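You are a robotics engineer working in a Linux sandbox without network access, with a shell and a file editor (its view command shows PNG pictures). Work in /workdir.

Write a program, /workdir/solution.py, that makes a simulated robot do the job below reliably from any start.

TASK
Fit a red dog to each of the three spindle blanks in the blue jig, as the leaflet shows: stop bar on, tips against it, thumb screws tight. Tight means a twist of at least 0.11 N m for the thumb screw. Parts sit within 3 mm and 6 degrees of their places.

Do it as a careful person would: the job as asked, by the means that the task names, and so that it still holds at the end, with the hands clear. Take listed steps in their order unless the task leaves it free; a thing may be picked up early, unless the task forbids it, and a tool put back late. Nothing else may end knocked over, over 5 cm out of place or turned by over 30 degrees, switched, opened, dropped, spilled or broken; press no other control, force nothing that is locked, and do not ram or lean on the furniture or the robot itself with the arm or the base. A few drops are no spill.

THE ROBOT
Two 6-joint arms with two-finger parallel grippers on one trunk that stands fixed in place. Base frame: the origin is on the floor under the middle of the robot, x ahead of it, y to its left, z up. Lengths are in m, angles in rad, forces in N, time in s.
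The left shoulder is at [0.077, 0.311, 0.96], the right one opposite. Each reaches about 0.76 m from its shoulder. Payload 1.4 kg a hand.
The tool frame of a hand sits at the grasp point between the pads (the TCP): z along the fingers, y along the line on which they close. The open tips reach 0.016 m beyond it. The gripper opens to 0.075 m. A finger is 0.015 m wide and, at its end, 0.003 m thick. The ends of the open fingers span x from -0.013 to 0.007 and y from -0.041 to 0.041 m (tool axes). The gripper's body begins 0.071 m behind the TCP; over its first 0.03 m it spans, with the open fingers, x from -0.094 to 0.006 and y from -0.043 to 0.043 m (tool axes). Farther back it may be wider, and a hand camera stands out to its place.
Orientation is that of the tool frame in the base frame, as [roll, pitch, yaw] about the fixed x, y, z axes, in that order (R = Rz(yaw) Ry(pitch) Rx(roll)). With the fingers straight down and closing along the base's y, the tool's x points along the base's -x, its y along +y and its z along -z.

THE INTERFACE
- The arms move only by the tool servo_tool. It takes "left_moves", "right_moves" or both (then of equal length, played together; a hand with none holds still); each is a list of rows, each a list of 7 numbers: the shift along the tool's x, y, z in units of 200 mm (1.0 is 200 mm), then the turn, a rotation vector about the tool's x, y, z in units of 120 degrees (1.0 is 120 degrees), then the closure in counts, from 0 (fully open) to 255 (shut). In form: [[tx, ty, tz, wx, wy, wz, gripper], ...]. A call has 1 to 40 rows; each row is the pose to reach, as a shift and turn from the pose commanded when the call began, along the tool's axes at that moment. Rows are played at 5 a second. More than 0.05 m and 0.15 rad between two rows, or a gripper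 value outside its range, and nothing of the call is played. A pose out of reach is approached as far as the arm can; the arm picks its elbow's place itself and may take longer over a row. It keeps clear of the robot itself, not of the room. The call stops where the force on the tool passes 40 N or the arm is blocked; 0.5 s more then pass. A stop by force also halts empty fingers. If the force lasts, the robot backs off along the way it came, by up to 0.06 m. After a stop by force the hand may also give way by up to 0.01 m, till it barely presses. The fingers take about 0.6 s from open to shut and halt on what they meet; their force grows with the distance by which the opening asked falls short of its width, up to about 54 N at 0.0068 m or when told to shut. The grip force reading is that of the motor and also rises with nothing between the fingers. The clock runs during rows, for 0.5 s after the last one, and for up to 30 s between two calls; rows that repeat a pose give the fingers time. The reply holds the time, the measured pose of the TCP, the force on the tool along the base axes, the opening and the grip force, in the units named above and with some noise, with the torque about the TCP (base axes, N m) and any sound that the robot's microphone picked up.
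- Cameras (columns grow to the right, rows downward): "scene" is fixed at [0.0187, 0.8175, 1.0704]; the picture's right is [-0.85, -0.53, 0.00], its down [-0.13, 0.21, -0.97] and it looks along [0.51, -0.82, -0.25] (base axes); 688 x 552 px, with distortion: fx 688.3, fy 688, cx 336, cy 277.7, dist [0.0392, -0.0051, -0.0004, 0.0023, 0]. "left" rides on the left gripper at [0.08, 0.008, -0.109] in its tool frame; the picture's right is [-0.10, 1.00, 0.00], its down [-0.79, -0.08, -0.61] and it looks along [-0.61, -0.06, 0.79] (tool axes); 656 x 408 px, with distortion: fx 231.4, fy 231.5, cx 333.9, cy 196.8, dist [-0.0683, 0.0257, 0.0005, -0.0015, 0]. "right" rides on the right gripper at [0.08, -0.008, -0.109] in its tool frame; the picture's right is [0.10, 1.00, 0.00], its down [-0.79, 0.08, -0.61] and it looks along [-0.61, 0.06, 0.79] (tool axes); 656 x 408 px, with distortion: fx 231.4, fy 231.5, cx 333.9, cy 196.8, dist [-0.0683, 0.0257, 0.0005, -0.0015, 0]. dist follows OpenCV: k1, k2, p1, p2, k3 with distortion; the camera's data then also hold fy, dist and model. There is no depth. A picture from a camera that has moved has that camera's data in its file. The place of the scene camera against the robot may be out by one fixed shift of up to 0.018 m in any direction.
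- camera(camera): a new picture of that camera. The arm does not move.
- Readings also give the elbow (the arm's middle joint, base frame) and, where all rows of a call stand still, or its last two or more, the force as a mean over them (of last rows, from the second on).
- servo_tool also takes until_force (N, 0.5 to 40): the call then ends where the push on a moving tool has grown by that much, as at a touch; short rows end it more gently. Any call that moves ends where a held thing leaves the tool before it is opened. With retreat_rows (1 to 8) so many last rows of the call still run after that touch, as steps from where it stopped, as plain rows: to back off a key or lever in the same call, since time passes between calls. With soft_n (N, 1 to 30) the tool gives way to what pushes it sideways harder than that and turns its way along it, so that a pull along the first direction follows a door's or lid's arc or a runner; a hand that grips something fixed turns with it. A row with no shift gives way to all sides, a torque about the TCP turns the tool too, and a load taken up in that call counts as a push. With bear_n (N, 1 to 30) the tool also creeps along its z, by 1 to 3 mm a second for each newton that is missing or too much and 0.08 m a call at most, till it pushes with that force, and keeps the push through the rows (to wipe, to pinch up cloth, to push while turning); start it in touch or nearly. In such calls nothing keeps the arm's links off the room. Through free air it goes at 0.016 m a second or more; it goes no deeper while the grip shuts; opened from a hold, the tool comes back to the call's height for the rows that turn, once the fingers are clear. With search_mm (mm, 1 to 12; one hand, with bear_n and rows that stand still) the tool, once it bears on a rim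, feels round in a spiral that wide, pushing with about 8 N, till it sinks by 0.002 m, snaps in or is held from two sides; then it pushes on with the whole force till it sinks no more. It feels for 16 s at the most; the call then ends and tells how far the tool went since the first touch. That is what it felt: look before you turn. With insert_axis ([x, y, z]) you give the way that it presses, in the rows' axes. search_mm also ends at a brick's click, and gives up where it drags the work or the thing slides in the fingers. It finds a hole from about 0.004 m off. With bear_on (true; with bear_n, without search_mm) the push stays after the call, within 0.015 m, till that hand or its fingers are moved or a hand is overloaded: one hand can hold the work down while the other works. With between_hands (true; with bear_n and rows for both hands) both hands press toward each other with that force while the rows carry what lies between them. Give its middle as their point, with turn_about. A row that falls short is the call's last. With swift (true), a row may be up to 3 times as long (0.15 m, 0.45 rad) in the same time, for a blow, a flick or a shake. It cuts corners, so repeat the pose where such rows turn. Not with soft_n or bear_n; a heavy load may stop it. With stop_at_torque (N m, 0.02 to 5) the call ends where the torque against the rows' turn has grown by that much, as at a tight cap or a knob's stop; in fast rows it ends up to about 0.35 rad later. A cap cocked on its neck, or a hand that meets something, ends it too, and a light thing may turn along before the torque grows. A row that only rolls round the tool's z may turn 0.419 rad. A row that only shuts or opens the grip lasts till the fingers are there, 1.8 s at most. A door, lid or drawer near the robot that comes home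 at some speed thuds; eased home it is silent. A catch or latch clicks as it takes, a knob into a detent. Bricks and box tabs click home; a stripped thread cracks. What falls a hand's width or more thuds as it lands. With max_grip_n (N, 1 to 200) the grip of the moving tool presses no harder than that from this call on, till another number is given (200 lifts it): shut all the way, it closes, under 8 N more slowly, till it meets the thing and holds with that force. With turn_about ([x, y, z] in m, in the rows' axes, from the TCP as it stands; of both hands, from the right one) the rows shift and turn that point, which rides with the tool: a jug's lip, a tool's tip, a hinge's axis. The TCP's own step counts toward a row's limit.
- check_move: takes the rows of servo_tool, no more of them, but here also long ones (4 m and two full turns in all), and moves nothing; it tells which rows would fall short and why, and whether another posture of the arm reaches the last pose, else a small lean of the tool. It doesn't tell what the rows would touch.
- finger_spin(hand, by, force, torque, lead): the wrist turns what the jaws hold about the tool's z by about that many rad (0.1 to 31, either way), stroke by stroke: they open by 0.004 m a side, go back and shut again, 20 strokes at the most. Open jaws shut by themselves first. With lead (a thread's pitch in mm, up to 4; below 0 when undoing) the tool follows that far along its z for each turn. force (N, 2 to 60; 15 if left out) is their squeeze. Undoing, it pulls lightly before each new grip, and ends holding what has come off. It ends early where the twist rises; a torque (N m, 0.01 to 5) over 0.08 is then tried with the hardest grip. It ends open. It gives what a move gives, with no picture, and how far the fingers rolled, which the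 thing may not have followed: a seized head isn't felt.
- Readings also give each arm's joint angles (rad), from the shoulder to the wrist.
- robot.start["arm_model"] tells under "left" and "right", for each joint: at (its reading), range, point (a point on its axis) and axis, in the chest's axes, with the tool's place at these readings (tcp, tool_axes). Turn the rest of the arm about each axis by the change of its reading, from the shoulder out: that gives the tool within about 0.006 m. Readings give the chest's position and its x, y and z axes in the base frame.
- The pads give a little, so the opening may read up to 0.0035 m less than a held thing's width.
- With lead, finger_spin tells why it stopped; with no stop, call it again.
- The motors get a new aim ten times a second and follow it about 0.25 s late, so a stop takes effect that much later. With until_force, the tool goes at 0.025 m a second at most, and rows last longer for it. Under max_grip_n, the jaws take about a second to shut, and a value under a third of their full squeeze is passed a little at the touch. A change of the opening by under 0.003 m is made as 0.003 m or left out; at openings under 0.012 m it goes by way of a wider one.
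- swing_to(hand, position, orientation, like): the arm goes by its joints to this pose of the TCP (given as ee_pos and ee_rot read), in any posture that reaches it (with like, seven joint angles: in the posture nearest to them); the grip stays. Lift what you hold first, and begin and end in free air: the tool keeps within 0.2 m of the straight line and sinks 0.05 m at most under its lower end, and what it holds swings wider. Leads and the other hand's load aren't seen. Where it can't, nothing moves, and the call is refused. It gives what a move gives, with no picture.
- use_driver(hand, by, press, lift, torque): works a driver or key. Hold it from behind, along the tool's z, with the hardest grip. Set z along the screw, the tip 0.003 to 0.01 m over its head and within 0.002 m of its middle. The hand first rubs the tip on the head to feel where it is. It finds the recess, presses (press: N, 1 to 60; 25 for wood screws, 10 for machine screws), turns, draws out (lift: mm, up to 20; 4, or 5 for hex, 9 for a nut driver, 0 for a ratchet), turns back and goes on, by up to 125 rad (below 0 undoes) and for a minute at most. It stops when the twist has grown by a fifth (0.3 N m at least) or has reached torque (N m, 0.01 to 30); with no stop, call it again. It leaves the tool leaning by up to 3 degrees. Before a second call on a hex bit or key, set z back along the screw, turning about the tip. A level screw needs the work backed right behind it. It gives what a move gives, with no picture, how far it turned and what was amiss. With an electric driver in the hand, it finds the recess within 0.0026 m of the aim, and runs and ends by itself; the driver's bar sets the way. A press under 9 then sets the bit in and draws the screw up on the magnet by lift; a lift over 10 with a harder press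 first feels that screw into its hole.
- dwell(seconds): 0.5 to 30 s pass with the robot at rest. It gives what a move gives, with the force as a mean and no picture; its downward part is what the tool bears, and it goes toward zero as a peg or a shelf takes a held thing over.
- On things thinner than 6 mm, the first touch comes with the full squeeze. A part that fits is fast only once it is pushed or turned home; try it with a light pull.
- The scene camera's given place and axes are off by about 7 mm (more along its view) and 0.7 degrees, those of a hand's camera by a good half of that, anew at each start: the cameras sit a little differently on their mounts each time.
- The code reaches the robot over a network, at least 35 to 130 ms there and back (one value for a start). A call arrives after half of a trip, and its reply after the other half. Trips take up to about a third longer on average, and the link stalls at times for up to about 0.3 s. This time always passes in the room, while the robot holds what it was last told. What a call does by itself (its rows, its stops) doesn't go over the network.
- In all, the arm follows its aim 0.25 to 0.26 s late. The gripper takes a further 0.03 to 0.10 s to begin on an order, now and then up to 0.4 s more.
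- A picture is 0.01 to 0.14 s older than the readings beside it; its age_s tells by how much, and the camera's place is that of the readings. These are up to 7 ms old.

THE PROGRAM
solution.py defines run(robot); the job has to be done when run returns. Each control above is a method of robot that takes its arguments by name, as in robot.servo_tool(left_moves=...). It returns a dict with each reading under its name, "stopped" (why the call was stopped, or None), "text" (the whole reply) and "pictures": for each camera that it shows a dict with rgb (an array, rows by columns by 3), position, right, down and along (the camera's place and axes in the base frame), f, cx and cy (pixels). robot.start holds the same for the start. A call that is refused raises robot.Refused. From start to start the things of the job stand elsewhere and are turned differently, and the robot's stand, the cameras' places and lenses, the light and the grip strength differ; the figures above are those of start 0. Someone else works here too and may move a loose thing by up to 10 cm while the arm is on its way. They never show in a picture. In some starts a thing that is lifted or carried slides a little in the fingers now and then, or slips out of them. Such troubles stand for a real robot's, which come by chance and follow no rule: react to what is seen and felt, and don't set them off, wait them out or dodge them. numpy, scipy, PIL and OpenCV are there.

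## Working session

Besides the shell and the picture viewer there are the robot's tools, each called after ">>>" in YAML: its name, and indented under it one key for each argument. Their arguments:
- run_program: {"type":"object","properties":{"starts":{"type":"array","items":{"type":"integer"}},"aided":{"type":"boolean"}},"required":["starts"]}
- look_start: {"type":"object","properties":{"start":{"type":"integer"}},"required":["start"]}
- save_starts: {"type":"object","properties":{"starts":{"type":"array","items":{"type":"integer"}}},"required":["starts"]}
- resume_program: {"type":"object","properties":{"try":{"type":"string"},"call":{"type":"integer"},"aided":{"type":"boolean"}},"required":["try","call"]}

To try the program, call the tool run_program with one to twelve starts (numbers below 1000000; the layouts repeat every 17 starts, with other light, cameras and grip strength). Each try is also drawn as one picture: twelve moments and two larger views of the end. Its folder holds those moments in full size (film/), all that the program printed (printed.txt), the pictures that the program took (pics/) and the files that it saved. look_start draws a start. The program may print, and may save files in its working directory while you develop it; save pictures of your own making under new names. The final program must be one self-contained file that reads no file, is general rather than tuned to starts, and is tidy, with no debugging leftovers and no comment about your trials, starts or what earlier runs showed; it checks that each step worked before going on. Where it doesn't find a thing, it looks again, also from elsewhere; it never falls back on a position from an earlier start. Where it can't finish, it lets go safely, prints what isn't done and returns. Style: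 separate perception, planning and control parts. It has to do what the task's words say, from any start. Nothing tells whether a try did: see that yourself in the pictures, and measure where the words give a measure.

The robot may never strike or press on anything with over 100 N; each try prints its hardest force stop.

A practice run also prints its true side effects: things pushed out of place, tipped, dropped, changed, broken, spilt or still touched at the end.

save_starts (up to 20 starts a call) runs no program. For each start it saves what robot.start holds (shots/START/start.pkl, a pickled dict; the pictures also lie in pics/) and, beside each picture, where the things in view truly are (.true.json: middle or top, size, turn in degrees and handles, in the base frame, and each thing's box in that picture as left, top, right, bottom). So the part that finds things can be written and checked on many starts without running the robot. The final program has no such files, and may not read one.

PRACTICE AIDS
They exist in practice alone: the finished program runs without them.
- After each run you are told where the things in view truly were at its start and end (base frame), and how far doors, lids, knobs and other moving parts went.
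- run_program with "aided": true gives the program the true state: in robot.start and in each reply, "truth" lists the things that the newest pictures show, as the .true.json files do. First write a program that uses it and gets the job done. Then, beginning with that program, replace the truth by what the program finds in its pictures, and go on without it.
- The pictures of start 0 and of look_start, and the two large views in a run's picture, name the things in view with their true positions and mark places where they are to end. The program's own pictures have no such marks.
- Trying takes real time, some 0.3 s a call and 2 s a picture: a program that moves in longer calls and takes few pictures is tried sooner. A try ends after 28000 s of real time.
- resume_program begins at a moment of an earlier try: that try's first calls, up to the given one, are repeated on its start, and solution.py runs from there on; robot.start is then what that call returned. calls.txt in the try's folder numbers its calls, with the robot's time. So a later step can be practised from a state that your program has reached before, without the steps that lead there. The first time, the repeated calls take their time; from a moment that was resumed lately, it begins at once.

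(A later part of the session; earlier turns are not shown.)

View /workdir/pics/m0.png

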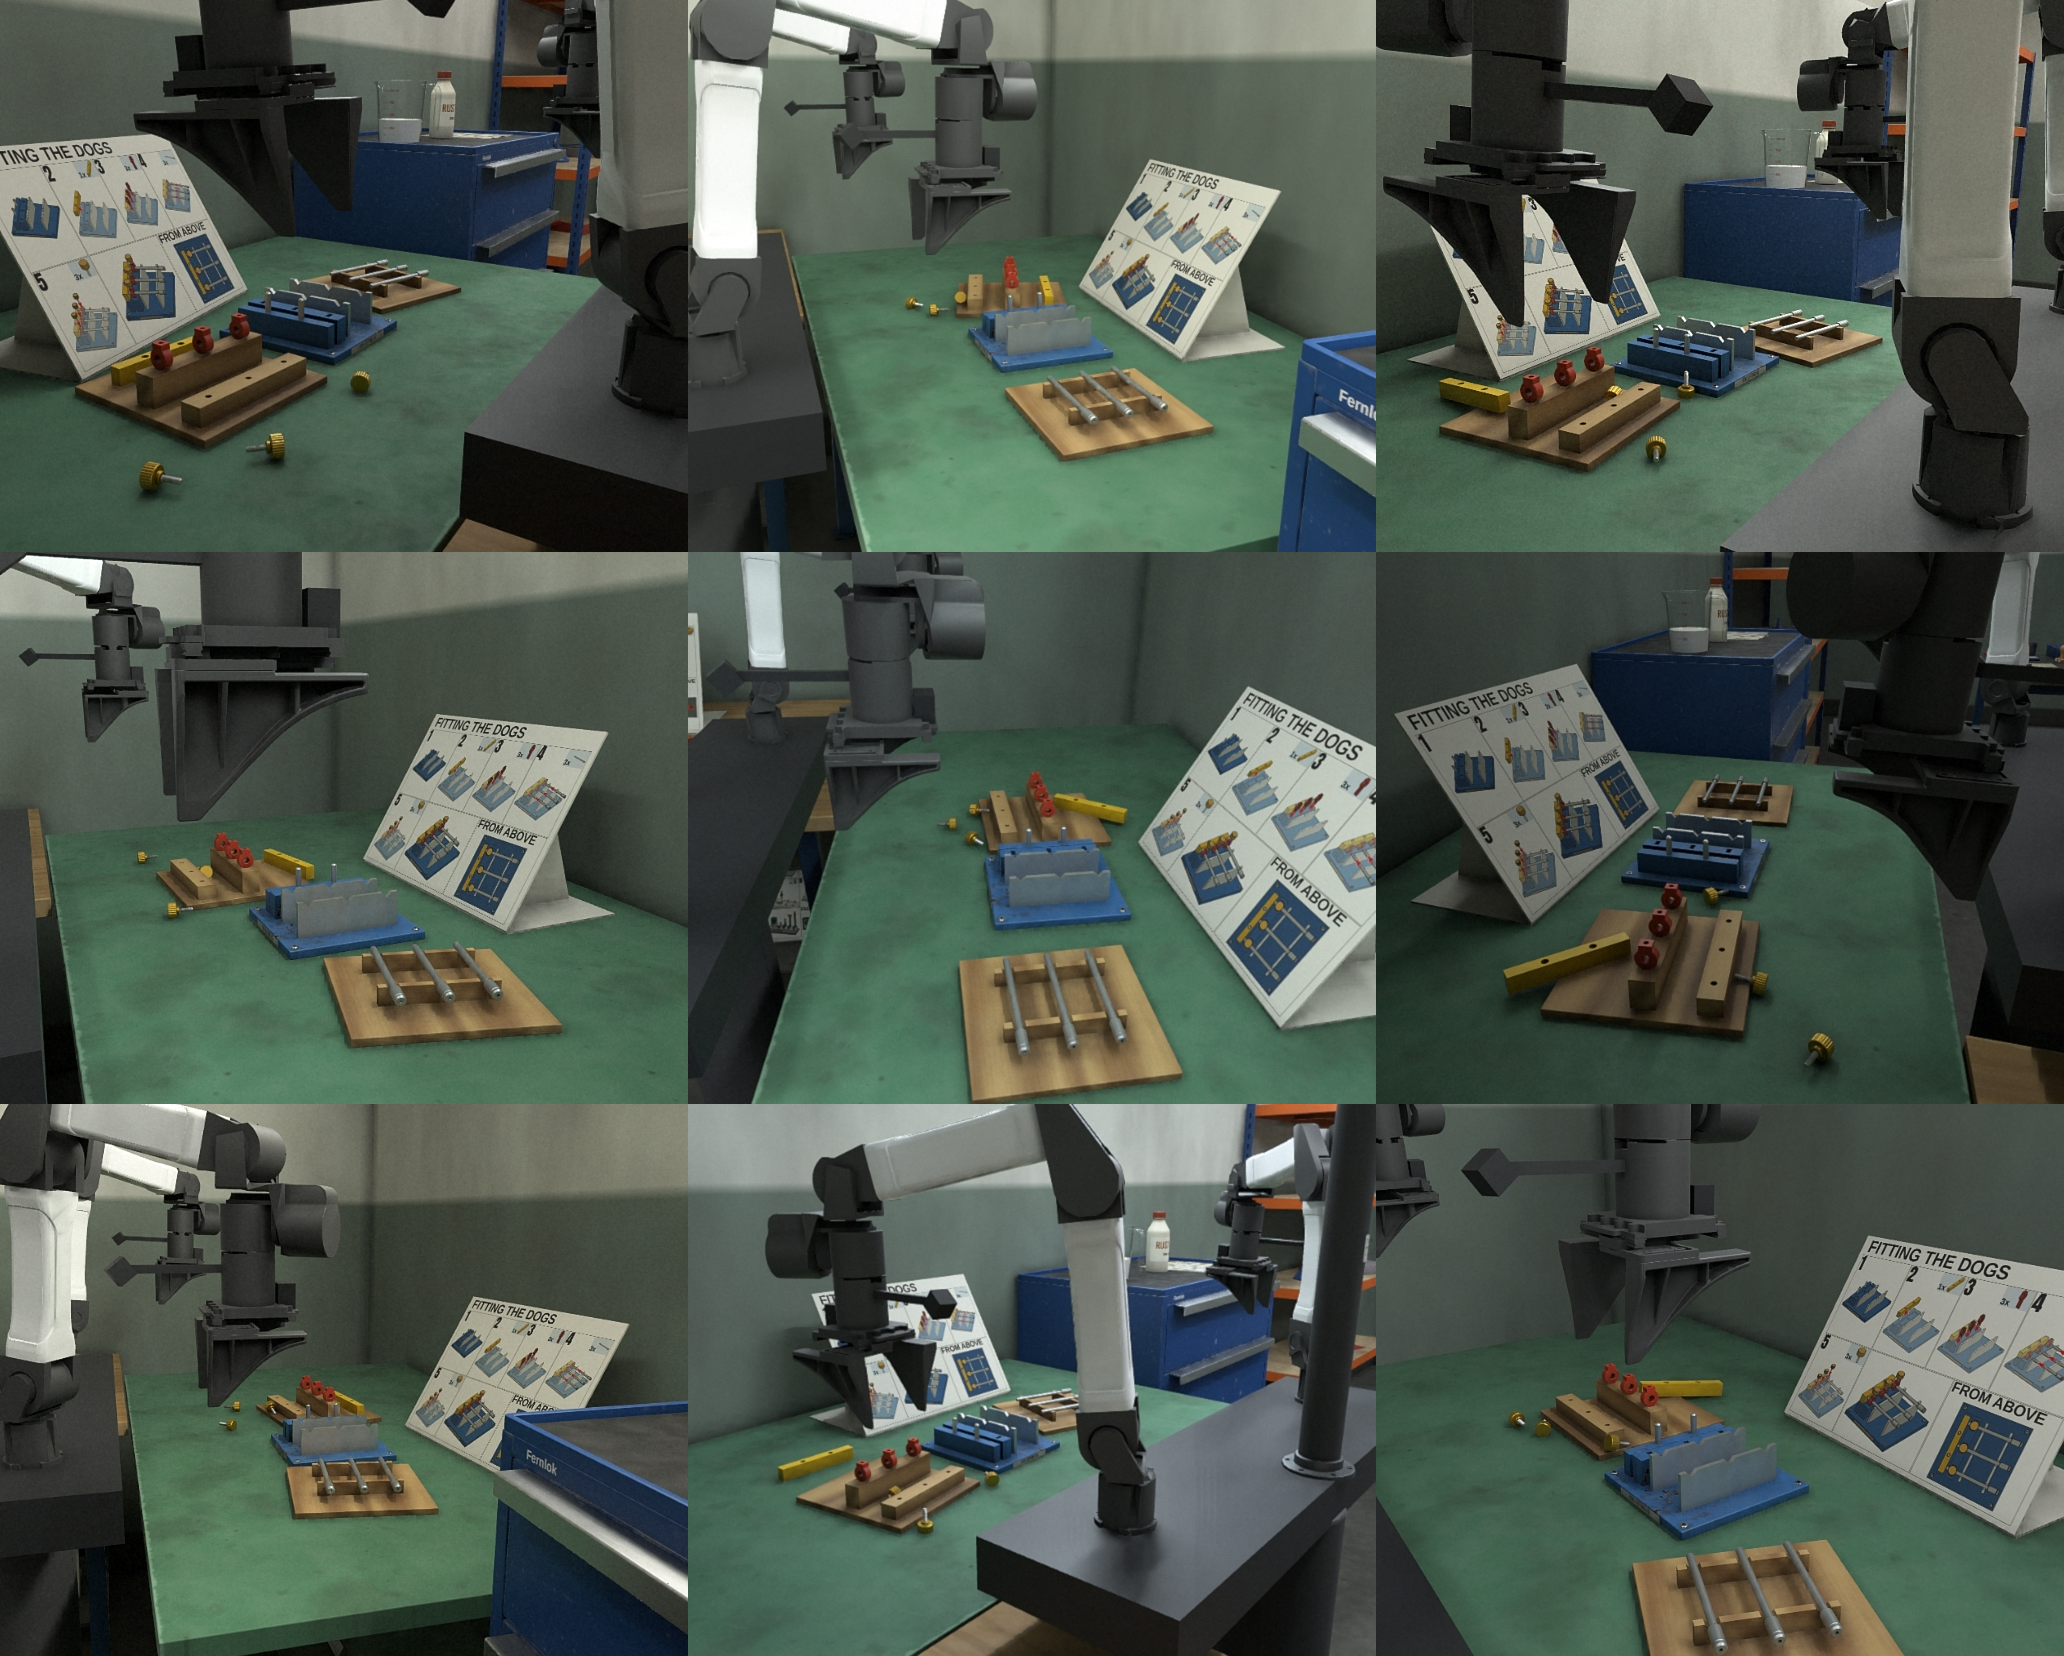

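View /workdir/pics/m1.png

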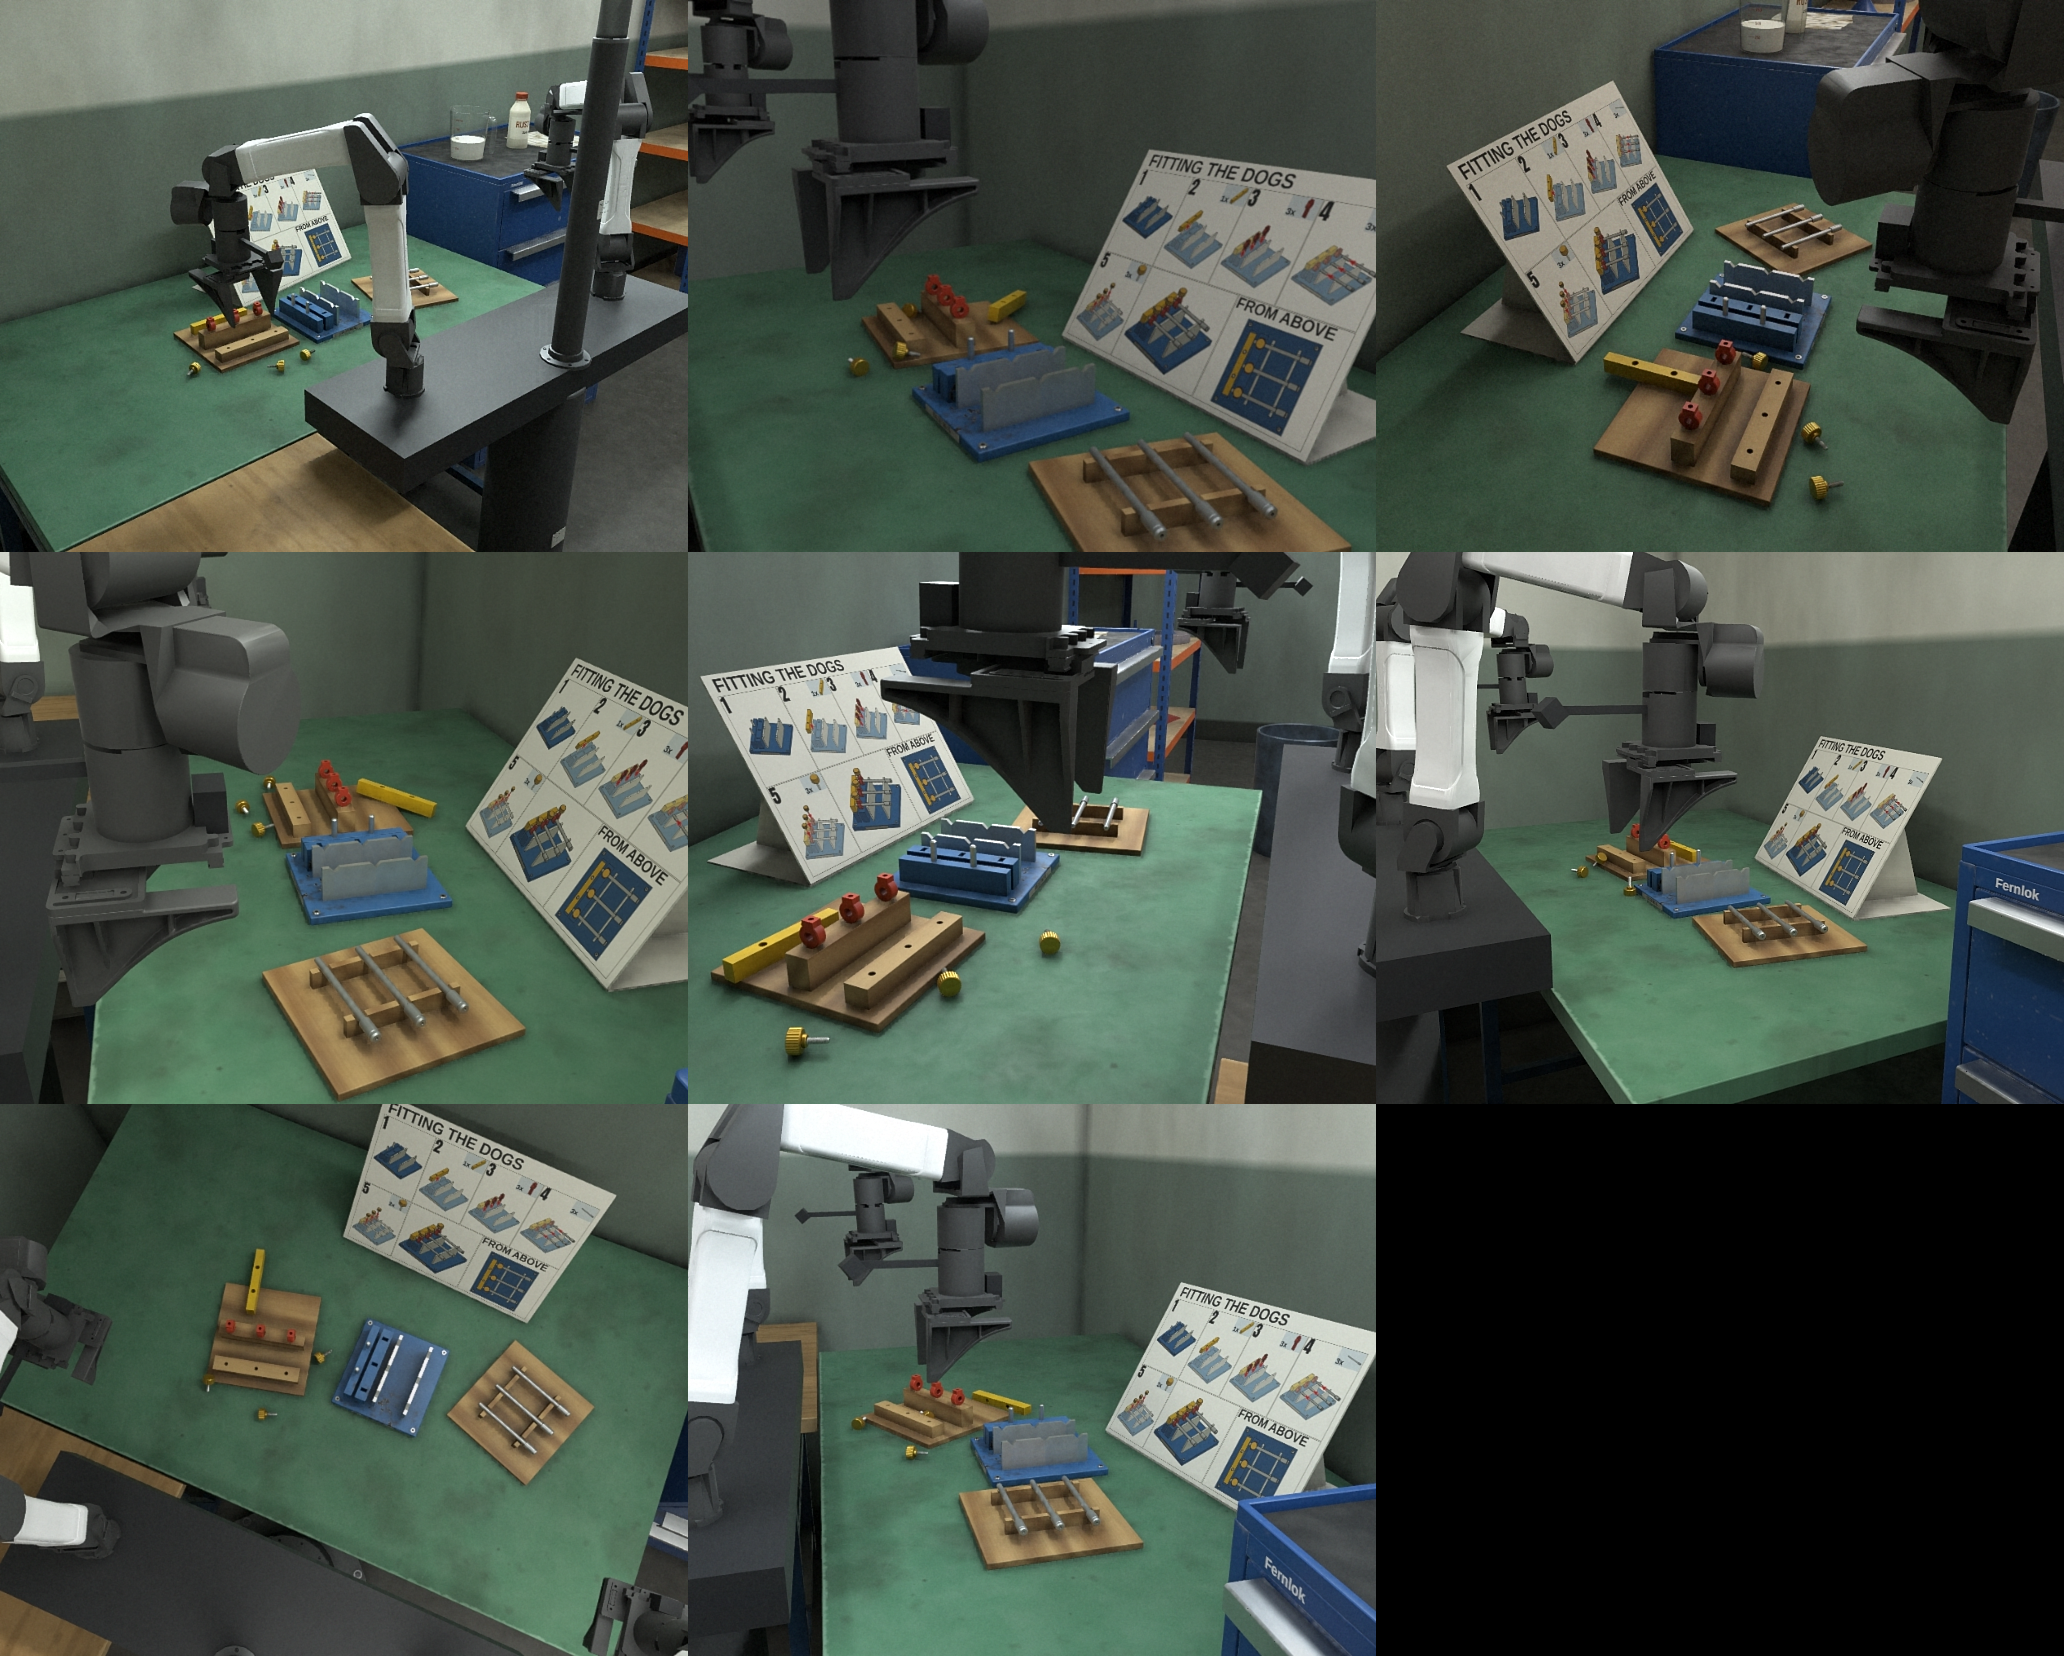

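```bash
cd /workdir; python3 -c "
from PIL import Image
a=Image.open('shots/10/pics/000_scene.png').crop((370,140,688,470)).resize((1272,1320),Image.LANCZOS); a.save('pics/a.png')
a=Image.open('shots/13/pics/000_scene.png').crop((0,230,480,520)).resize((1920,1160),Image.LANCZOS); a.save('pics/b.png')
"
```

```text
(no output)
```

View /workdir/pics/a.png

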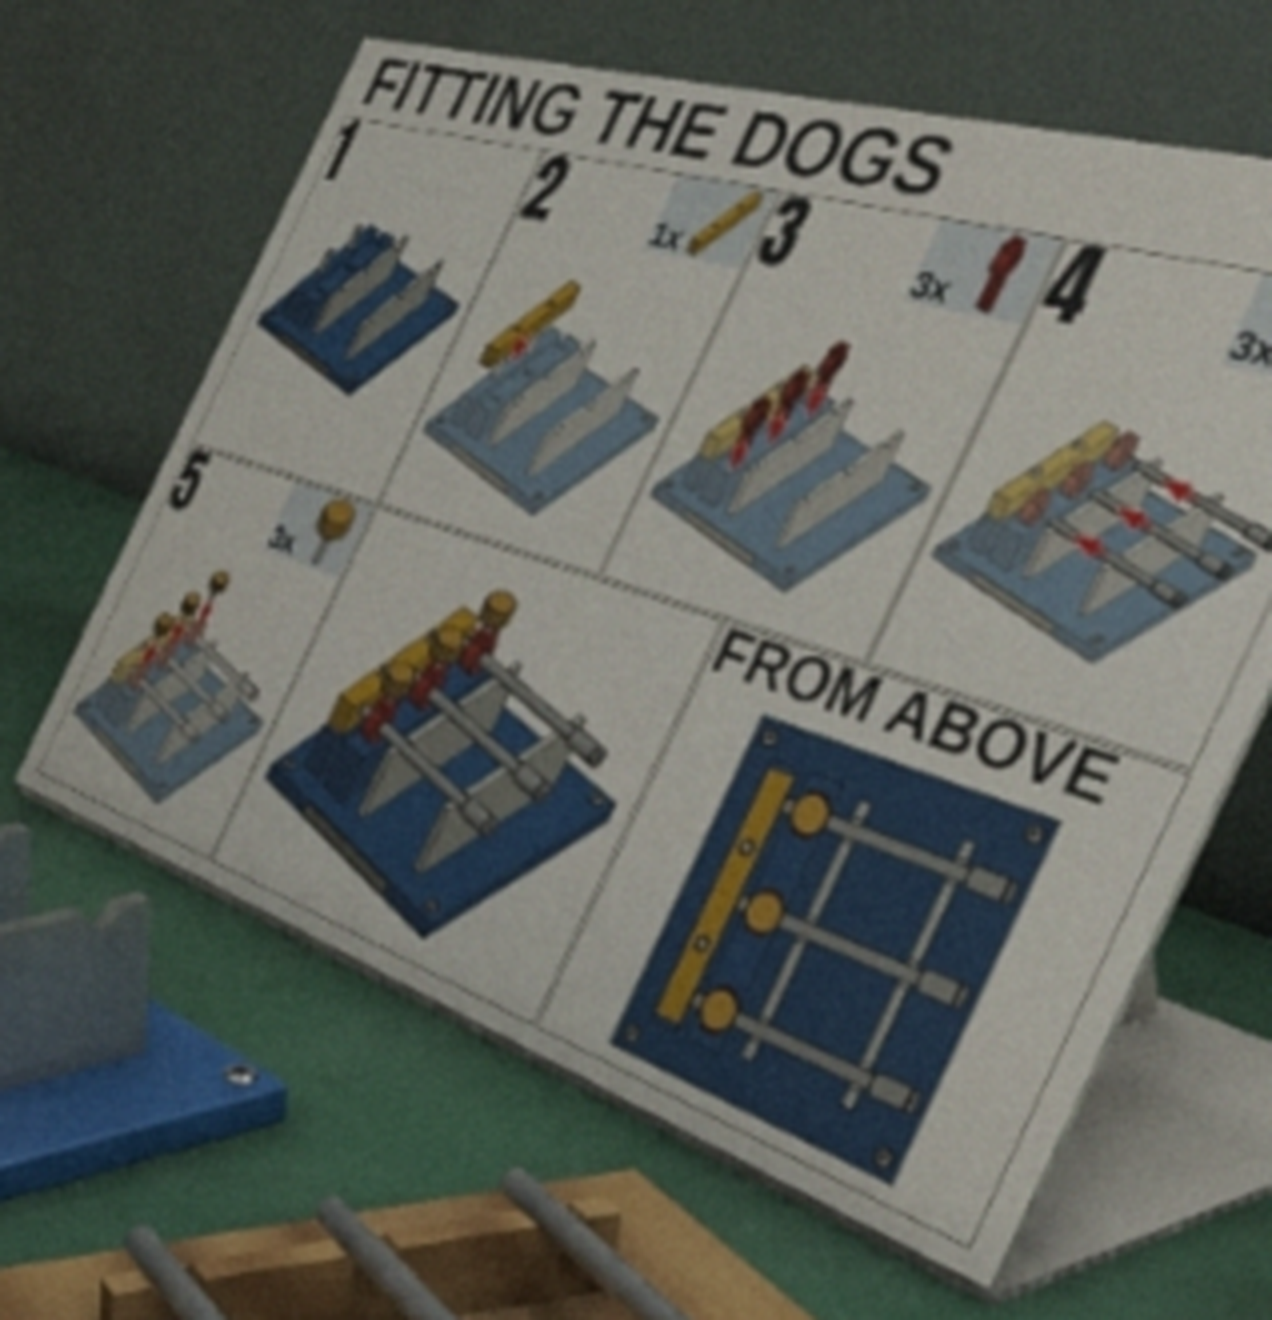

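View /workdir/pics/b.png

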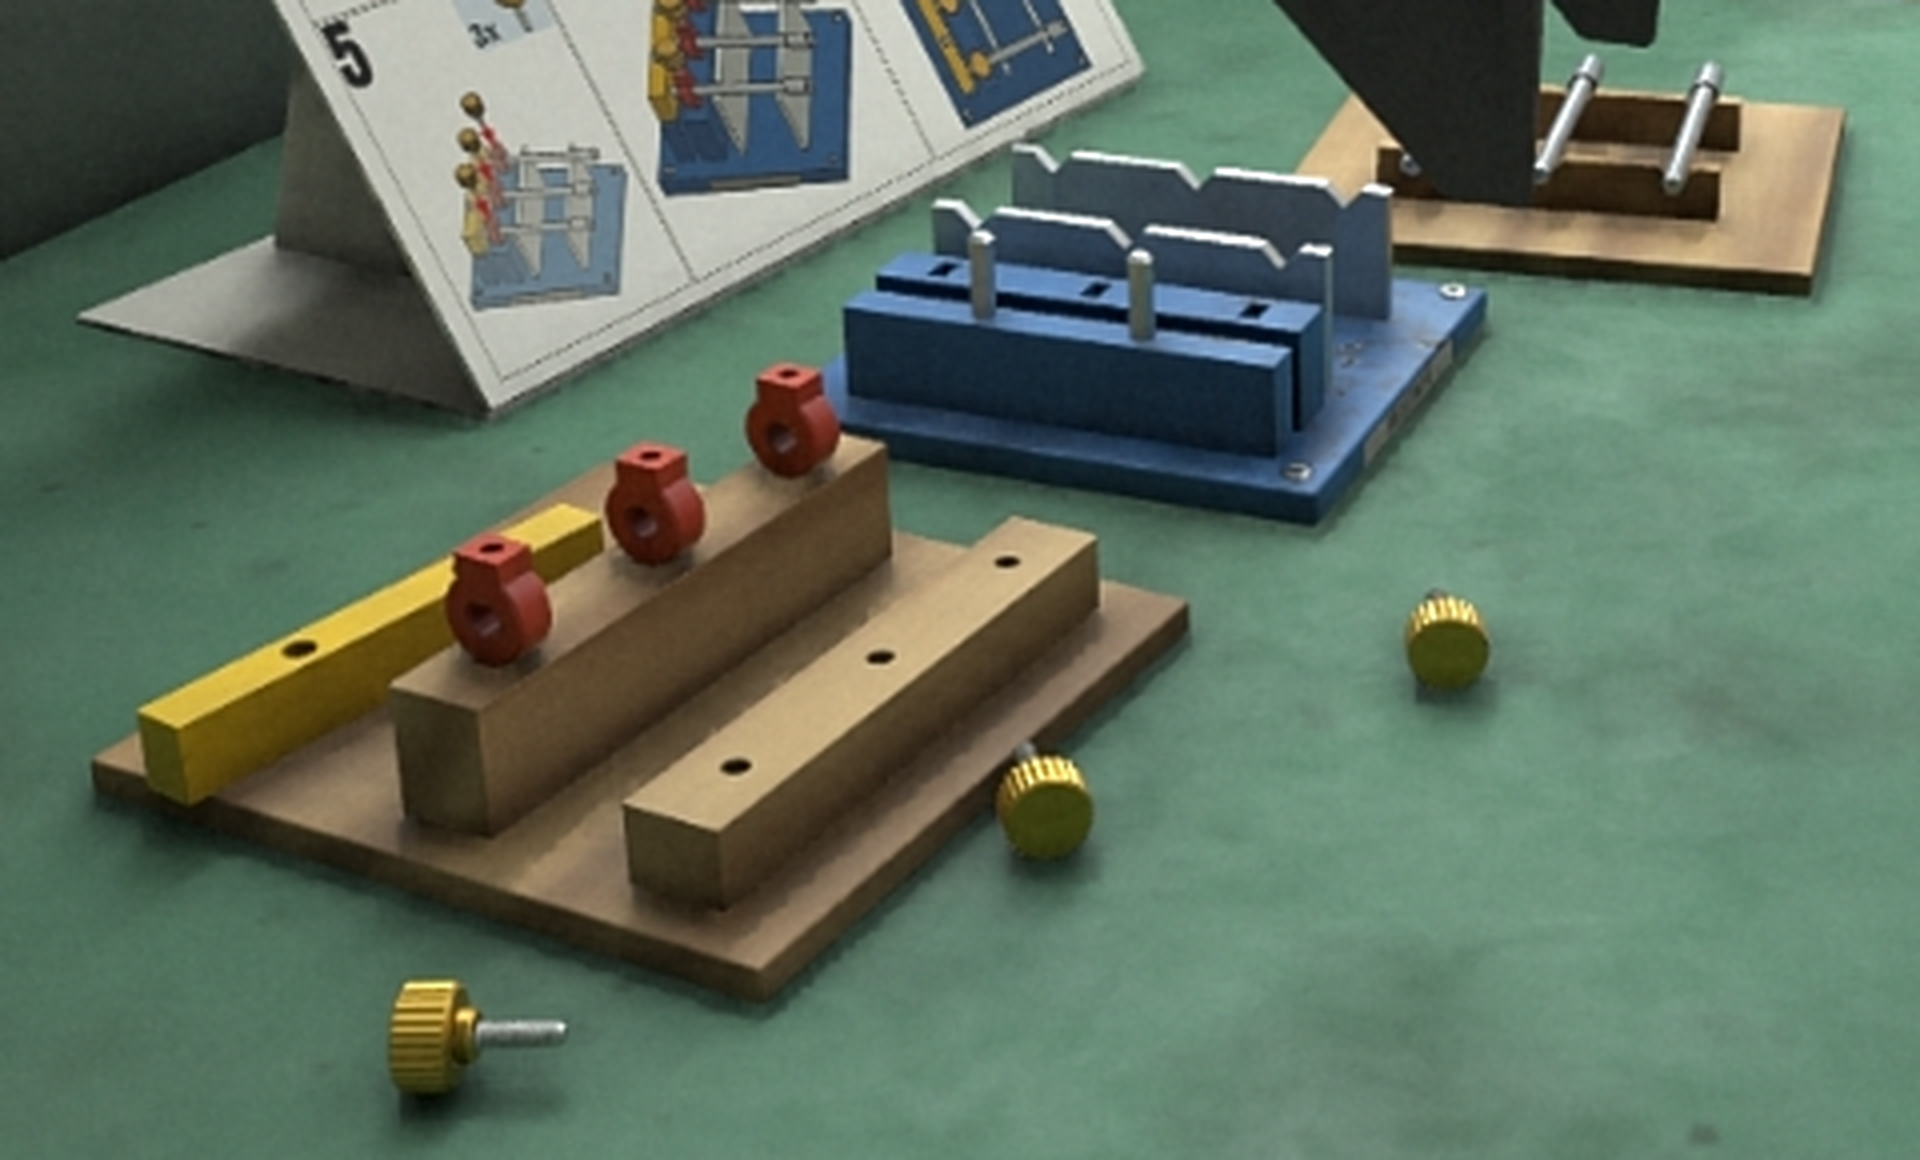

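>>> look_start:
  start: 15

```text
clock: 0.0
left_ee_pos: [0.2867, 0.4258, 0.9854]
left_ee_rot: [3.133, 0.002, -3.138]
left_force: [0.1, 0.0, -0.6]
left_moment: [0.01, 0.01, 0.01]
left_finger_gap: 0.0749
left_grip_force: 0.1
left_joint angles: [-0.431, 0.096, 0.0, 1.703, 1.337, 1.578, -0.428]
left_elbow: [0.1008, 0.319, 1.2229]
right_ee_pos: [0.2325, -0.4944, 0.9851]
right_ee_rot: [-3.126, -0.002, 3.14]
right_force: [-0.3, 0.0, -0.2]
right_moment: [0.0, -0.01, 0.0]
right_finger_gap: 0.0749
right_grip_force: 0.2
right_joint angles: [-0.726, 0.063, 0.0, 1.742, 1.33, 1.583, -0.724]
right_elbow: [0.0883, -0.3237, 1.223]
chest position: [-0.0, -0.0001, 0.96]
chest axes: [[1.0, 0.0004, 0.0], [-0.0004, 1.0, 0.0], [0.0, 0.0, 1.0]]
pictures: runs/002_start15/pics/000_scene.png, runs/002_start15/pics/000_right.png, runs/002_start15/pics/000_left.png
```

```bash
cd /workdir; python3 -c "
import pickle, numpy as np
for s in range(17):
    d=pickle.load(open(f'shots/{s}/start.pkl','rb'))
    print(s,d['left_ee_pos'],d['right_ee_pos'],d['chest position'],d['chest axes'][0], d['arm_model']['left']['point'][0])
    for c in ['scene','left','right']:
        p=d[c]; print('    ',c,p['position'],p['along'],p['f'],p['cx'],p['cy'],p['dist'],p['rgb'].shape) if c in d else None
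" 2>&1 | head -80;  python3 -c "
import pickle
d=pickle.load(open('/workdir/shots/0/start.pkl','rb')); print(d.keys())"
```

```text
Traceback (most recent call last):
  File "<string>", line 7, in <module>
    p=d[c]; print('    ',c,p['position'],p['along'],p['f'],p['cx'],p['cy'],p['dist'],p['rgb'].shape) if c in d else None
      ~^^^
KeyError: 'scene'
0 [0.2637, 0.4655, 1.0087] [0.2641, -0.4646, 0.9875] [-0.0001, 0.0, 0.9599] [1.0, 0.0004, 0.0] [0.06, 0.3, -0.0409]
dict_keys(['stopped', 'text', 'clock', 'left_ee_pos', 'left_ee_rot', 'left_force', 'left_moment', 'left_finger_gap', 'left_grip_force', 'left_joint angles', 'left_elbow', 'right_ee_pos', 'right_ee_rot', 'right_force', 'right_moment', 'right_finger_gap', 'right_grip_force', 'right_joint angles', 'right_elbow', 'chest position', 'chest axes', 'pictures', 'arm_model'])
```

```bash
cd /workdir; python3 -c "
import pickle, numpy as np
for s in range(17):
    d=pickle.load(open(f'shots/{s}/start.pkl','rb'))
    print(s,d['left_ee_pos'],d['right_ee_pos'],d['chest position'],d['chest axes'][0], d['arm_model']['left']['point'][0])
    for c in ['scene','left']:
        p=d['pictures'][c]; print('    ',c,p['position'],p['along'],p['f'],p['cx'],p['cy'],p['dist'],p['rgb'].shape)
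" 2>&1 | head -80; ls -R runs
```

```text
0 [0.2637, 0.4655, 1.0087] [0.2641, -0.4646, 0.9875] [-0.0001, 0.0, 0.9599] [1.0, 0.0004, 0.0] [0.06, 0.3, -0.0409]
     scene [0.0187 0.8175 1.0704] [ 0.5111 -0.8235 -0.2461] 688.3 336.0 277.7 [ 0.0392 -0.0051 -0.0004  0.0023  0.    ] (552, 688, 3)
     left [0.1837 0.4717 1.1184] [ 0.6081 -0.05   -0.7923] 231.4 333.9 196.8 [-0.0683  0.0257  0.0005 -0.0015  0.    ] (408, 656, 3)
1 [0.2912, 0.4172, 0.9848] [0.3116, -0.2416, 0.9867] [-0.0, -0.0, 0.96] [1.0, 0.0004, 0.0] [0.06, 0.3, -0.0409]
     scene [ 0.1235 -1.1201  1.189 ] [ 0.3267  0.9094 -0.2574] 739.4 336.0 277.7 [ 0.0392 -0.0051 -0.0004  0.0023  0.    ] (552, 688, 3)
     left [0.2115 0.4235 1.0948] [ 0.6073 -0.0483 -0.793 ] 231.4 333.9 196.8 [-0.0683  0.0257  0.0005 -0.0015  0.    ] (408, 656, 3)
2 [0.2962, 0.4102, 0.9847] [0.3069, -0.2476, 0.9862] [-0.0001, 0.0, 0.9601] [1.0, 0.0004, 0.0] [0.06, 0.3, -0.0409]
     scene [-0.04    0.7188  1.0752] [ 0.5351 -0.8218 -0.1959] 692.6 336.0 277.7 [ 0.0392 -0.0051 -0.0004  0.0023  0.    ] (552, 688, 3)
     left [0.2157 0.416  1.0944] [ 0.6089 -0.0455 -0.7919] 231.4 333.9 196.8 [-0.0683  0.0257  0.0005 -0.0015  0.    ] (408, 656, 3)
3 [0.2726, 0.4477, 0.9838] [0.2492, -0.4732, 1.0298] [-0.0001, 0.0, 0.9599] [1.0, 0.0, 0.0] [0.06, 0.3, -0.0409]
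     scene [ 0.1613 -0.8881  1.0893] [ 0.3801  0.8985 -0.2198] 739.4 336.0 277.7 [ 0.0392 -0.0051 -0.0004  0.0023  0.    ] (552, 688, 3)
     left [0.1924 0.4542 1.0937] [ 0.6065 -0.0493 -0.7936] 231.4 333.9 196.8 [-0.0683  0.0257  0.0005 -0.0015  0.    ] (408, 656, 3)
4 [0.3015, 0.3977, 0.9828] [0.2875, -0.2706, 0.9861] [-0.0, 0.0001, 0.9598] [1.0, 0.0, 0.0] [0.06, 0.3, -0.0409]
     scene [ 0.3847 -0.8367  1.2391] [ 0.1039  0.8753 -0.4722] 591.3 336.0 277.7 [ 0.0392 -0.0051 -0.0004  0.0023  0.    ] (552, 688, 3)
     left [0.2219 0.4043 1.0927] [ 0.6054 -0.0493 -0.7944] 231.4 333.9 196.8 [-0.0683  0.0257  0.0005 -0.0015  0.    ] (408, 656, 3)
5 [0.2439, 0.491, 0.9837] [0.2804, -0.4403, 0.9845] [0.0002, -0.0, 0.9602] [1.0, 0.0004, 0.0] [0.06, 0.3, -0.0409]
     scene [0.3113 0.9339 1.1726] [ 0.2426 -0.8863 -0.3945] 599.5 336.0 277.7 [ 0.0392 -0.0051 -0.0004  0.0023  0.    ] (552, 688, 3)
     left [0.1642 0.4971 1.0936] [ 0.6064 -0.0491 -0.7935] 231.4 333.9 196.8 [-0.0683  0.0257  0.0005 -0.0015  0.    ] (408, 656, 3)
6 [0.2693, 0.4524, 0.9839] [0.2563, -0.4733, 0.9856] [-0.0002, -0.0001, 0.96] [1.0, 0.0004, 0.0] [0.06, 0.3, -0.0409]
     scene [ 0.168  -1.2405  1.1595] [ 0.2861  0.9335 -0.2162] 739.4 336.0 277.7 [ 0.0392 -0.0051 -0.0004  0.0023  0.    ] (552, 688, 3)
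     left [0.1903 0.4596 1.0942] [ 0.6033 -0.057  -0.7955] 231.4 333.9 196.8 [-0.0683  0.0257  0.0005 -0.0015  0.    ] (408, 656, 3)
7 [0.2721, 0.448, 0.9843] [0.2519, -0.478, 0.9844] [-0.0001, -0.0001, 0.9599] [1.0, 0.0004, 0.0] [0.06, 0.3, -0.0409]
     scene [-0.3311  0.9411  1.2216] [ 0.6227 -0.7369 -0.2629] 739.4 336.0 277.7 [ 0.0392 -0.0051 -0.0004  0.0023  0.    ] (552, 688, 3)
     left [0.1927 0.4543 1.0923] [ 0.6089 -0.0475 -0.7918] 231.4 333.9 196.8 [-0.0683  0.0257  0.0005 -0.0015  0.    ] (408, 656, 3)
8 [0.2886, 0.4265, 1.0088] [0.3193, -0.2321, 1.0222] [0.0001, -0.0001, 0.9601] [1.0, 0.0, 0.0] [0.06, 0.3, -0.0409]
     scene [ 0.0606 -0.731   1.1678] [ 0.5565  0.7598 -0.3361] 738.0 336.0 277.7 [ 0.0392 -0.0051 -0.0004  0.0023  0.    ] (552, 688, 3)
     left [0.2081 0.4327 1.1183] [ 0.6096 -0.0479 -0.7913] 231.4 333.9 196.8 [-0.0683  0.0257  0.0005 -0.0015  0.    ] (408, 656, 3)
9 [0.2503, 0.4783, 0.9839] [0.2732, -0.4461, 0.9838] [0.0, 0.0, 0.9601] [1.0, 0.0, 0.0] [0.06, 0.3, -0.0409]
     scene [-0.7141  1.0497  1.5244] [ 0.709  -0.5855 -0.393 ] 739.4 336.0 277.7 [ 0.0392 -0.0051 -0.0004  0.0023  0.    ] (552, 688, 3)
     left [0.1712 0.4847 1.0922] [ 0.6068 -0.0501 -0.7933] 231.4 333.9 196.8 [-0.0683  0.0257  0.0005 -0.0015  0.    ] (408, 656, 3)
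10 [0.275, 0.4435, 0.9847] [0.2873, -0.1701, 0.9862] [-0.0001, 0.0, 0.9599] [1.0, 0.0004, 0.0] [0.06, 0.3, -0.0409]
     scene [ 0.1475 -0.7165  1.1214] [ 0.4814  0.8329 -0.2731] 739.4 336.0 277.7 [ 0.0392 -0.0051 -0.0004  0.0023  0.    ] (552, 688, 3)
     left [0.1951 0.4496 1.0944] [ 0.6081 -0.0494 -0.7924] 231.4 333.9 196.8 [-0.0683  0.0257  0.0005 -0.0015  0.    ] (408, 656, 3)
11 [0.2535, 0.4749, 1.0191] [0.2714, -0.4512, 0.9852] [0.0, 0.0001, 0.96] [1.0, 0.0, 0.0] [0.06, 0.3, -0.0409]
     scene [0.3086 0.8595 1.3026] [ 0.3083 -0.7951 -0.5223] 643.1 336.0 277.7 [ 0.0392 -0.0051 -0.0004  0.0023  0.    ] (552, 688, 3)
     left [0.1733 0.4815 1.1292] [ 0.6079 -0.0507 -0.7924] 231.4 333.9 196.8 [-0.0683  0.0257  0.0005 -0.0015  0.    ] (408, 656, 3)
12 [0.2897, 0.4215, 0.9835] [0.228, -0.4979, 0.985] [-0.0, -0.0001, 0.9601] [1.0, 0.0004, 0.0] [0.06, 0.3, -0.0409]
     scene [ 0.2898 -0.8974  1.2669] [ 0.2103  0.8758 -0.4344] 739.4 336.0 277.7 [ 0.0392 -0.0051 -0.0004  0.0023  0.    ] (552, 688, 3)
     left [0.2096 0.428  1.0933] [ 0.6101 -0.0482 -0.7909] 231.4 333.9 196.8 [-0.0683  0.0257  0.0005 -0.0015  0.    ] (408, 656, 3)
13 [0.2734, 0.4534, 1.0214] [0.2526, -0.4742, 0.9856] [0.0002, 0.0001, 0.96] [1.0, 0.0004, 0.0] [0.06, 0.3, -0.0409]
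     scene [0.1559 0.8515 1.1291] [ 0.324  -0.8855 -0.3331] 739.4 336.0 277.7 [ 0.0392 -0.0051 -0.0004  0.0023  0.    ] (552, 688, 3)
     left [0.1932 0.4598 1.1312] [ 0.6075 -0.0477 -0.7929] 231.4 333.9 196.8 [-0.0683  0.0257  0.0005 -0.0015  0.    ] (408, 656, 3)
14 [0.2866, 0.4264, 0.9843] [0.2334, -0.4987, 0.986] [-0.0002, -0.0002, 0.9599] [1.0, 0.0, 0.0] [0.06, 0.3, -0.0409]
     scene [-0.0483 -1.1983  1.1443] [ 0.4442  0.8698 -0.2149] 739.4 336.0 277.7 [ 0.0392 -0.0051 -0.0004  0.0023  0.    ] (552, 688, 3)
     left [0.2068 0.433  1.0943] [ 0.6065 -0.0489 -0.7936] 231.4 333.9 196.8 [-0.0683  0.0257  0.0005 -0.0015  0.    ] (408, 656, 3)
15 [0.2867, 0.4258, 0.9854] [0.2325, -0.4944, 0.9851] [-0.0, -0.0001, 0.96] [1.0, 0.0004, 0.0] [0.06, 0.3, -0.0409]
     scene [ 0.2813 -0.0453  1.8698] [ 0.1829  0.0789 -0.98  ] 579.8 336.0 277.7 [ 0.0392 -0.0051 -0.0004  0.0023  0.    ] (552, 688, 3)
     left [0.2067 0.4325 1.0947] [ 0.6107 -0.0497 -0.7903] 231.4 333.9 196.8 [-0.0683  0.0257  0.0005 -0.0015  0.    ] (408, 656, 3)
16 [0.275, 0.4478, 0.9848] [0.3369, -0.2046, 0.9867] [-0.0, -0.0, 0.9599] [1.0, 0.0, 0.0] [0.06, 0.3, -0.0409]
     scene [ 0.2281 -1.1024  1.251 ] [ 0.2549  0.9181 -0.3035] 739.4 336.0 277.7 [ 0.0392 -0.0051 -0.0004  0.0023  0.    ] (552, 688, 3)
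     left [0.1953 0.4544 1.0948] [ 0.6059 -0.0494 -0.794 ] 231.4 333.9 196.8 [-0.0683  0.0257  0.0005 -0.0015  0.    ] (408, 656, 3)
runs:
002_start15

runs/002_start15:
pics

runs/002_start15/pics:
000_left.json
000_left.png
000_right.json
000_right.png
000_scene.json
000_scene.png
```

View /workdir/runs/002_start15/pics/000_scene.png

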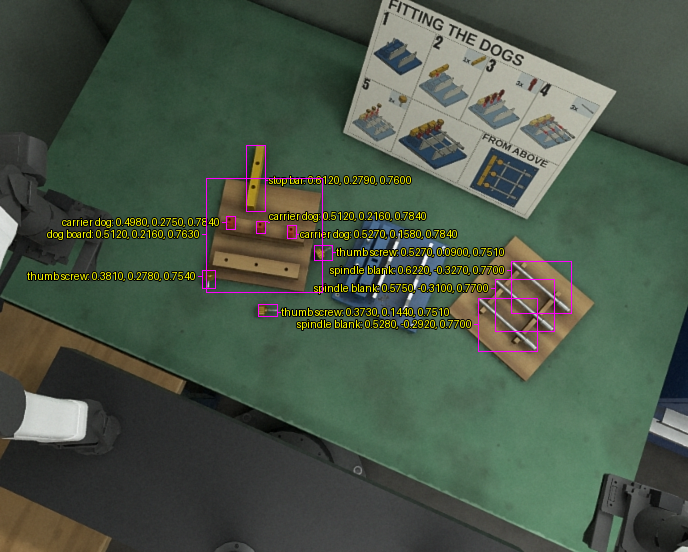

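```bash
cd /workdir; mkdir -p dev; cat > solution.py <<'E'
import os, pickle, time, sys
import numpy as np
from scipy.spatial.transform import Rotation as Rot

LOG=[]
def call(robot,name,**kw):
    t=time.time()
    r=getattr(robot,name)(**kw)
    LOG.append((name,kw,r))
    print(name,{k:(v if 'moves' not in k else len(v)) for k,v in kw.items()},'real %.1f'%(time.time()-t), 'pics',list(r.get('pictures',{}).keys()))
    return r

def look_pose(target, yaw, tilt, dist):
    # camera axis tilted by `tilt` from straight down, heading yaw
    d=np.array([np.sin(tilt)*np.cos(yaw),np.sin(tilt)*np.sin(yaw),-np.cos(tilt)])
    R0=np.diag([-1.,1,-1])
    R=Rot.from_euler('z',yaw).as_matrix()@Rot.from_euler('y',-(tilt-np.radians(25))).as_matrix()@R0
    cam=np.array(target)-d*dist
    return cam-R@np.array([0.08,0,-0.109]),R

def run(robot):
    print(os.getcwd(), os.path.exists('/workdir/dev'), sys.version, os.cpu_count())
    print([a for a in dir(robot) if not a.startswith('_')])
    LOG.append(('start',{},robot.start))
    r=call(robot,'servo_tool',left_moves=[[0,0,0,0,0,0,0]])
    print(r['text'])
    r=call(robot,'check_move',left_moves=[[-1,-1,0.3,0,0,0,0]])
    print(r['text'])
    for tgt,yaw,tilt,dist in [((0.5,0.25,0.77),0,10,0.3),((0.5,0.0,0.77),-30,10,0.3),((0.5,0.0,0.77),-60,25,0.25),((0.5,0.0,0.77),0,25,0.25),((0.5,0.0,0.77),-90,35,0.25),((0.5,0.25,0.77),0,25,0.25),((0.5,0.27,0.77),-90,35,0.25),((0.75,0.0,0.85),-20,55,0.3)]:
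        p,R=look_pose(tgt,np.radians(yaw),np.radians(tilt),dist)
        try:
            r=call(robot,'swing_to',hand='left',position=p.tolist(),orientation=Rot.from_matrix(R).as_euler('xyz').tolist())
        except robot.Refused as e:
            print('refused',e); continue
        print(p.round(4),Rot.from_matrix(R).as_euler('xyz').round(3)); print(r['text'])
        r=call(robot,'camera',camera='left')
    print(r['text'])
    pickle.dump(LOG,open('log.pkl','wb'))
E
```

```text
(no output)
```

>>> run_program:
  starts: [0]
  aided: true

```text
start 0: the program ran to its end; ended at 6 s after 13 calls; force stops 0; side effects: none; picture: runs/003_start0/film.png
truly, at the start (base frame, m): stop bar middle [0.605, 0.275, 0.761], turned -4.0 degrees; carrier dog middle [0.54, 0.34, 0.784], turned -94.0 degrees; spindle blank middle [0.517, -0.192, 0.77], turned 147.0 degrees; carrier dog middle [0.535, 0.28, 0.784], turned -94.0 degrees; spindle blank middle [0.565, -0.206, 0.77], turned 73.0 degrees; carrier dog middle [0.531, 0.221, 0.784], turned -94.0 degrees; spindle blank middle [0.613, -0.22, 0.77], turned 0.0 degrees; thumb screw middle [0.421, 0.458, 0.751], turned 104.0 degrees; thumb screw middle [0.38, 0.369, 0.751], turned -44.0 degrees; thumb screw middle [0.383, 0.175, 0.751], turned -163.0 degrees; dog board middle [0.535, 0.28, 0.763], turned -94.0 degrees
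truly, at the end (base frame, m): stop bar middle [0.605, 0.275, 0.761], turned -4.0 degrees; carrier dog middle [0.54, 0.34, 0.784], turned -94.0 degrees; spindle blank middle [0.517, -0.192, 0.77], turned 147.0 degrees; carrier dog middle [0.535, 0.28, 0.784], turned -94.0 degrees; spindle blank middle [0.565, -0.206, 0.77], turned 73.0 degrees; carrier dog middle [0.531, 0.221, 0.784], turned -94.0 degrees; spindle blank middle [0.613, -0.22, 0.77], turned 0.0 degrees; thumb screw middle [0.421, 0.458, 0.751], turned 104.0 degrees; thumb screw middle [0.38, 0.369, 0.751], turned -44.0 degrees; thumb screw middle [0.383, 0.175, 0.751], turned -163.0 degrees; dog board middle [0.535, 0.28, 0.763], turned -94.0 degrees; dog fitting leaflet middle [0.8, 0.161, 0.873], turned -79.0 degrees
: [0.552, 1.187, 0.0, 0.314, 1.393, 1.422, -1.009]
left_elbow: [0.2852, 0.1609, 1.0591]
right_ee_pos: [0.2641, -0.4645, 0.9875]
right_ee_rot: [-3.129, 0.0, 3.14]
right_force: [-0.2, -0.2, 0.0]
right_moment: [0.0, 0.0, 0.0]
right_finger_gap: 0.075
right_grip_force: 0.1
right_joint angles: [-0.579, 0.091, 0.0, 1.702, 1.344, 1.581, -0.579]
right_elbow: [0.0969, -0.324, 1.223]
chest position: [-0.0001, 0.0, 0.9599]
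chest axes: [[1.0, -0.0002, 0.0], [0.0002, 1.0, 0.0], [0.0, 0.0, 1.0]]
camera {'camera': 'left'} real 1.5 pics ['left']
swing_to {'hand': 'left', 'position': [0.47434543456482514, 0.25, 0.8875769467591625], 'orientation': [3.141592653589793, 0.0, 3.141592653589793]} real 2.1 pics []
[0.4743 0.25   0.8876] [3.142 0.    3.142]
clock: 4.1
left_ee_pos: [0.474, 0.2511, 0.8834]
left_ee_rot: [-3.141, -0.023, 3.14]
left_force: [2.4, -0.5, 0.7]
left_moment: [-0.04, 0.04, 0.0]
left_finger_gap: 0.075
left_grip_force: 0.0
left_joint angles: [0.106, 0.829, 0.0, 1.045, 1.292, 1.567, 0.103]
left_elbow: [0.273, 0.277, 1.138]
right_ee_pos: [0.2643, -0.4643, 0.9875]
right_ee_rot: [-3.129, 0.0, 3.14]
right_force: [0.1, 0.0, -0.2]
right_moment: [0.02, -0.04, 0.02]
right_finger_gap: 0.075
right_grip_force: 0.1
right_joint angles: [-0.579, 0.091, 0.0, 1.702, 1.344, 1.581, -0.579]
right_elbow: [0.0969, -0.324, 1.223]
chest position: [-0.0001, 0.0, 0.9599]
chest axes: [[1.0, 0.0001, 0.0], [-0.0001, 1.0, 0.0], [0.0, 0.0, 1.0]]
camera {'camera': 'left'} real 1.0 pics ['left']
swing_to {'hand': 'left', 'position': [0.5, 0.31568183748108947, 0.8813358202072717], 'orientation': [-3.1415926535897927, 0.17453292519943298, 1.570796326794897]} real 2.2 pics []
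[0.5    0.3157 0.8813] [-3.142  0.175  1.571]
clock: 5.5
left_ee_pos: [0.4999, 0.3157, 0.8759]
left_ee_rot: [-3.122, 0.166, 1.576]
left_force: [1.9, -0.1, -0.7]
left_moment: [0.04, 0.0, 0.04]
left_finger_gap: 0.075
left_grip_force: 0.1
left_joint angles: [0.002, 0.724, 0.0, 1.232, 1.204, 1.405, -1.569]
left_elbow: [0.2551, 0.2999, 1.1578]
right_ee_pos: [0.2641, -0.4646, 0.9875]
right_ee_rot: [-3.129, 0.0, 3.14]
right_force: [-0.3, -0.3, -0.5]
right_moment: [0.01, -0.02, 0.02]
right_finger_gap: 0.075
right_grip_force: 0.1
right_joint angles: [-0.581, 0.091, 0.0, 1.702, 1.344, 1.581, -0.579]
right_elbow: [0.0969, -0.324, 1.223]
chest position: [-0.0001, 0.0, 0.9599]
chest axes: [[1.0, 0.0, 0.0], [0.0, 1.0, 0.0], [0.0, 0.0, 1.0]]
camera {'camera': 'left'} real 2.1 pics ['left']
refused it found no way there; nothing moved
taken
```

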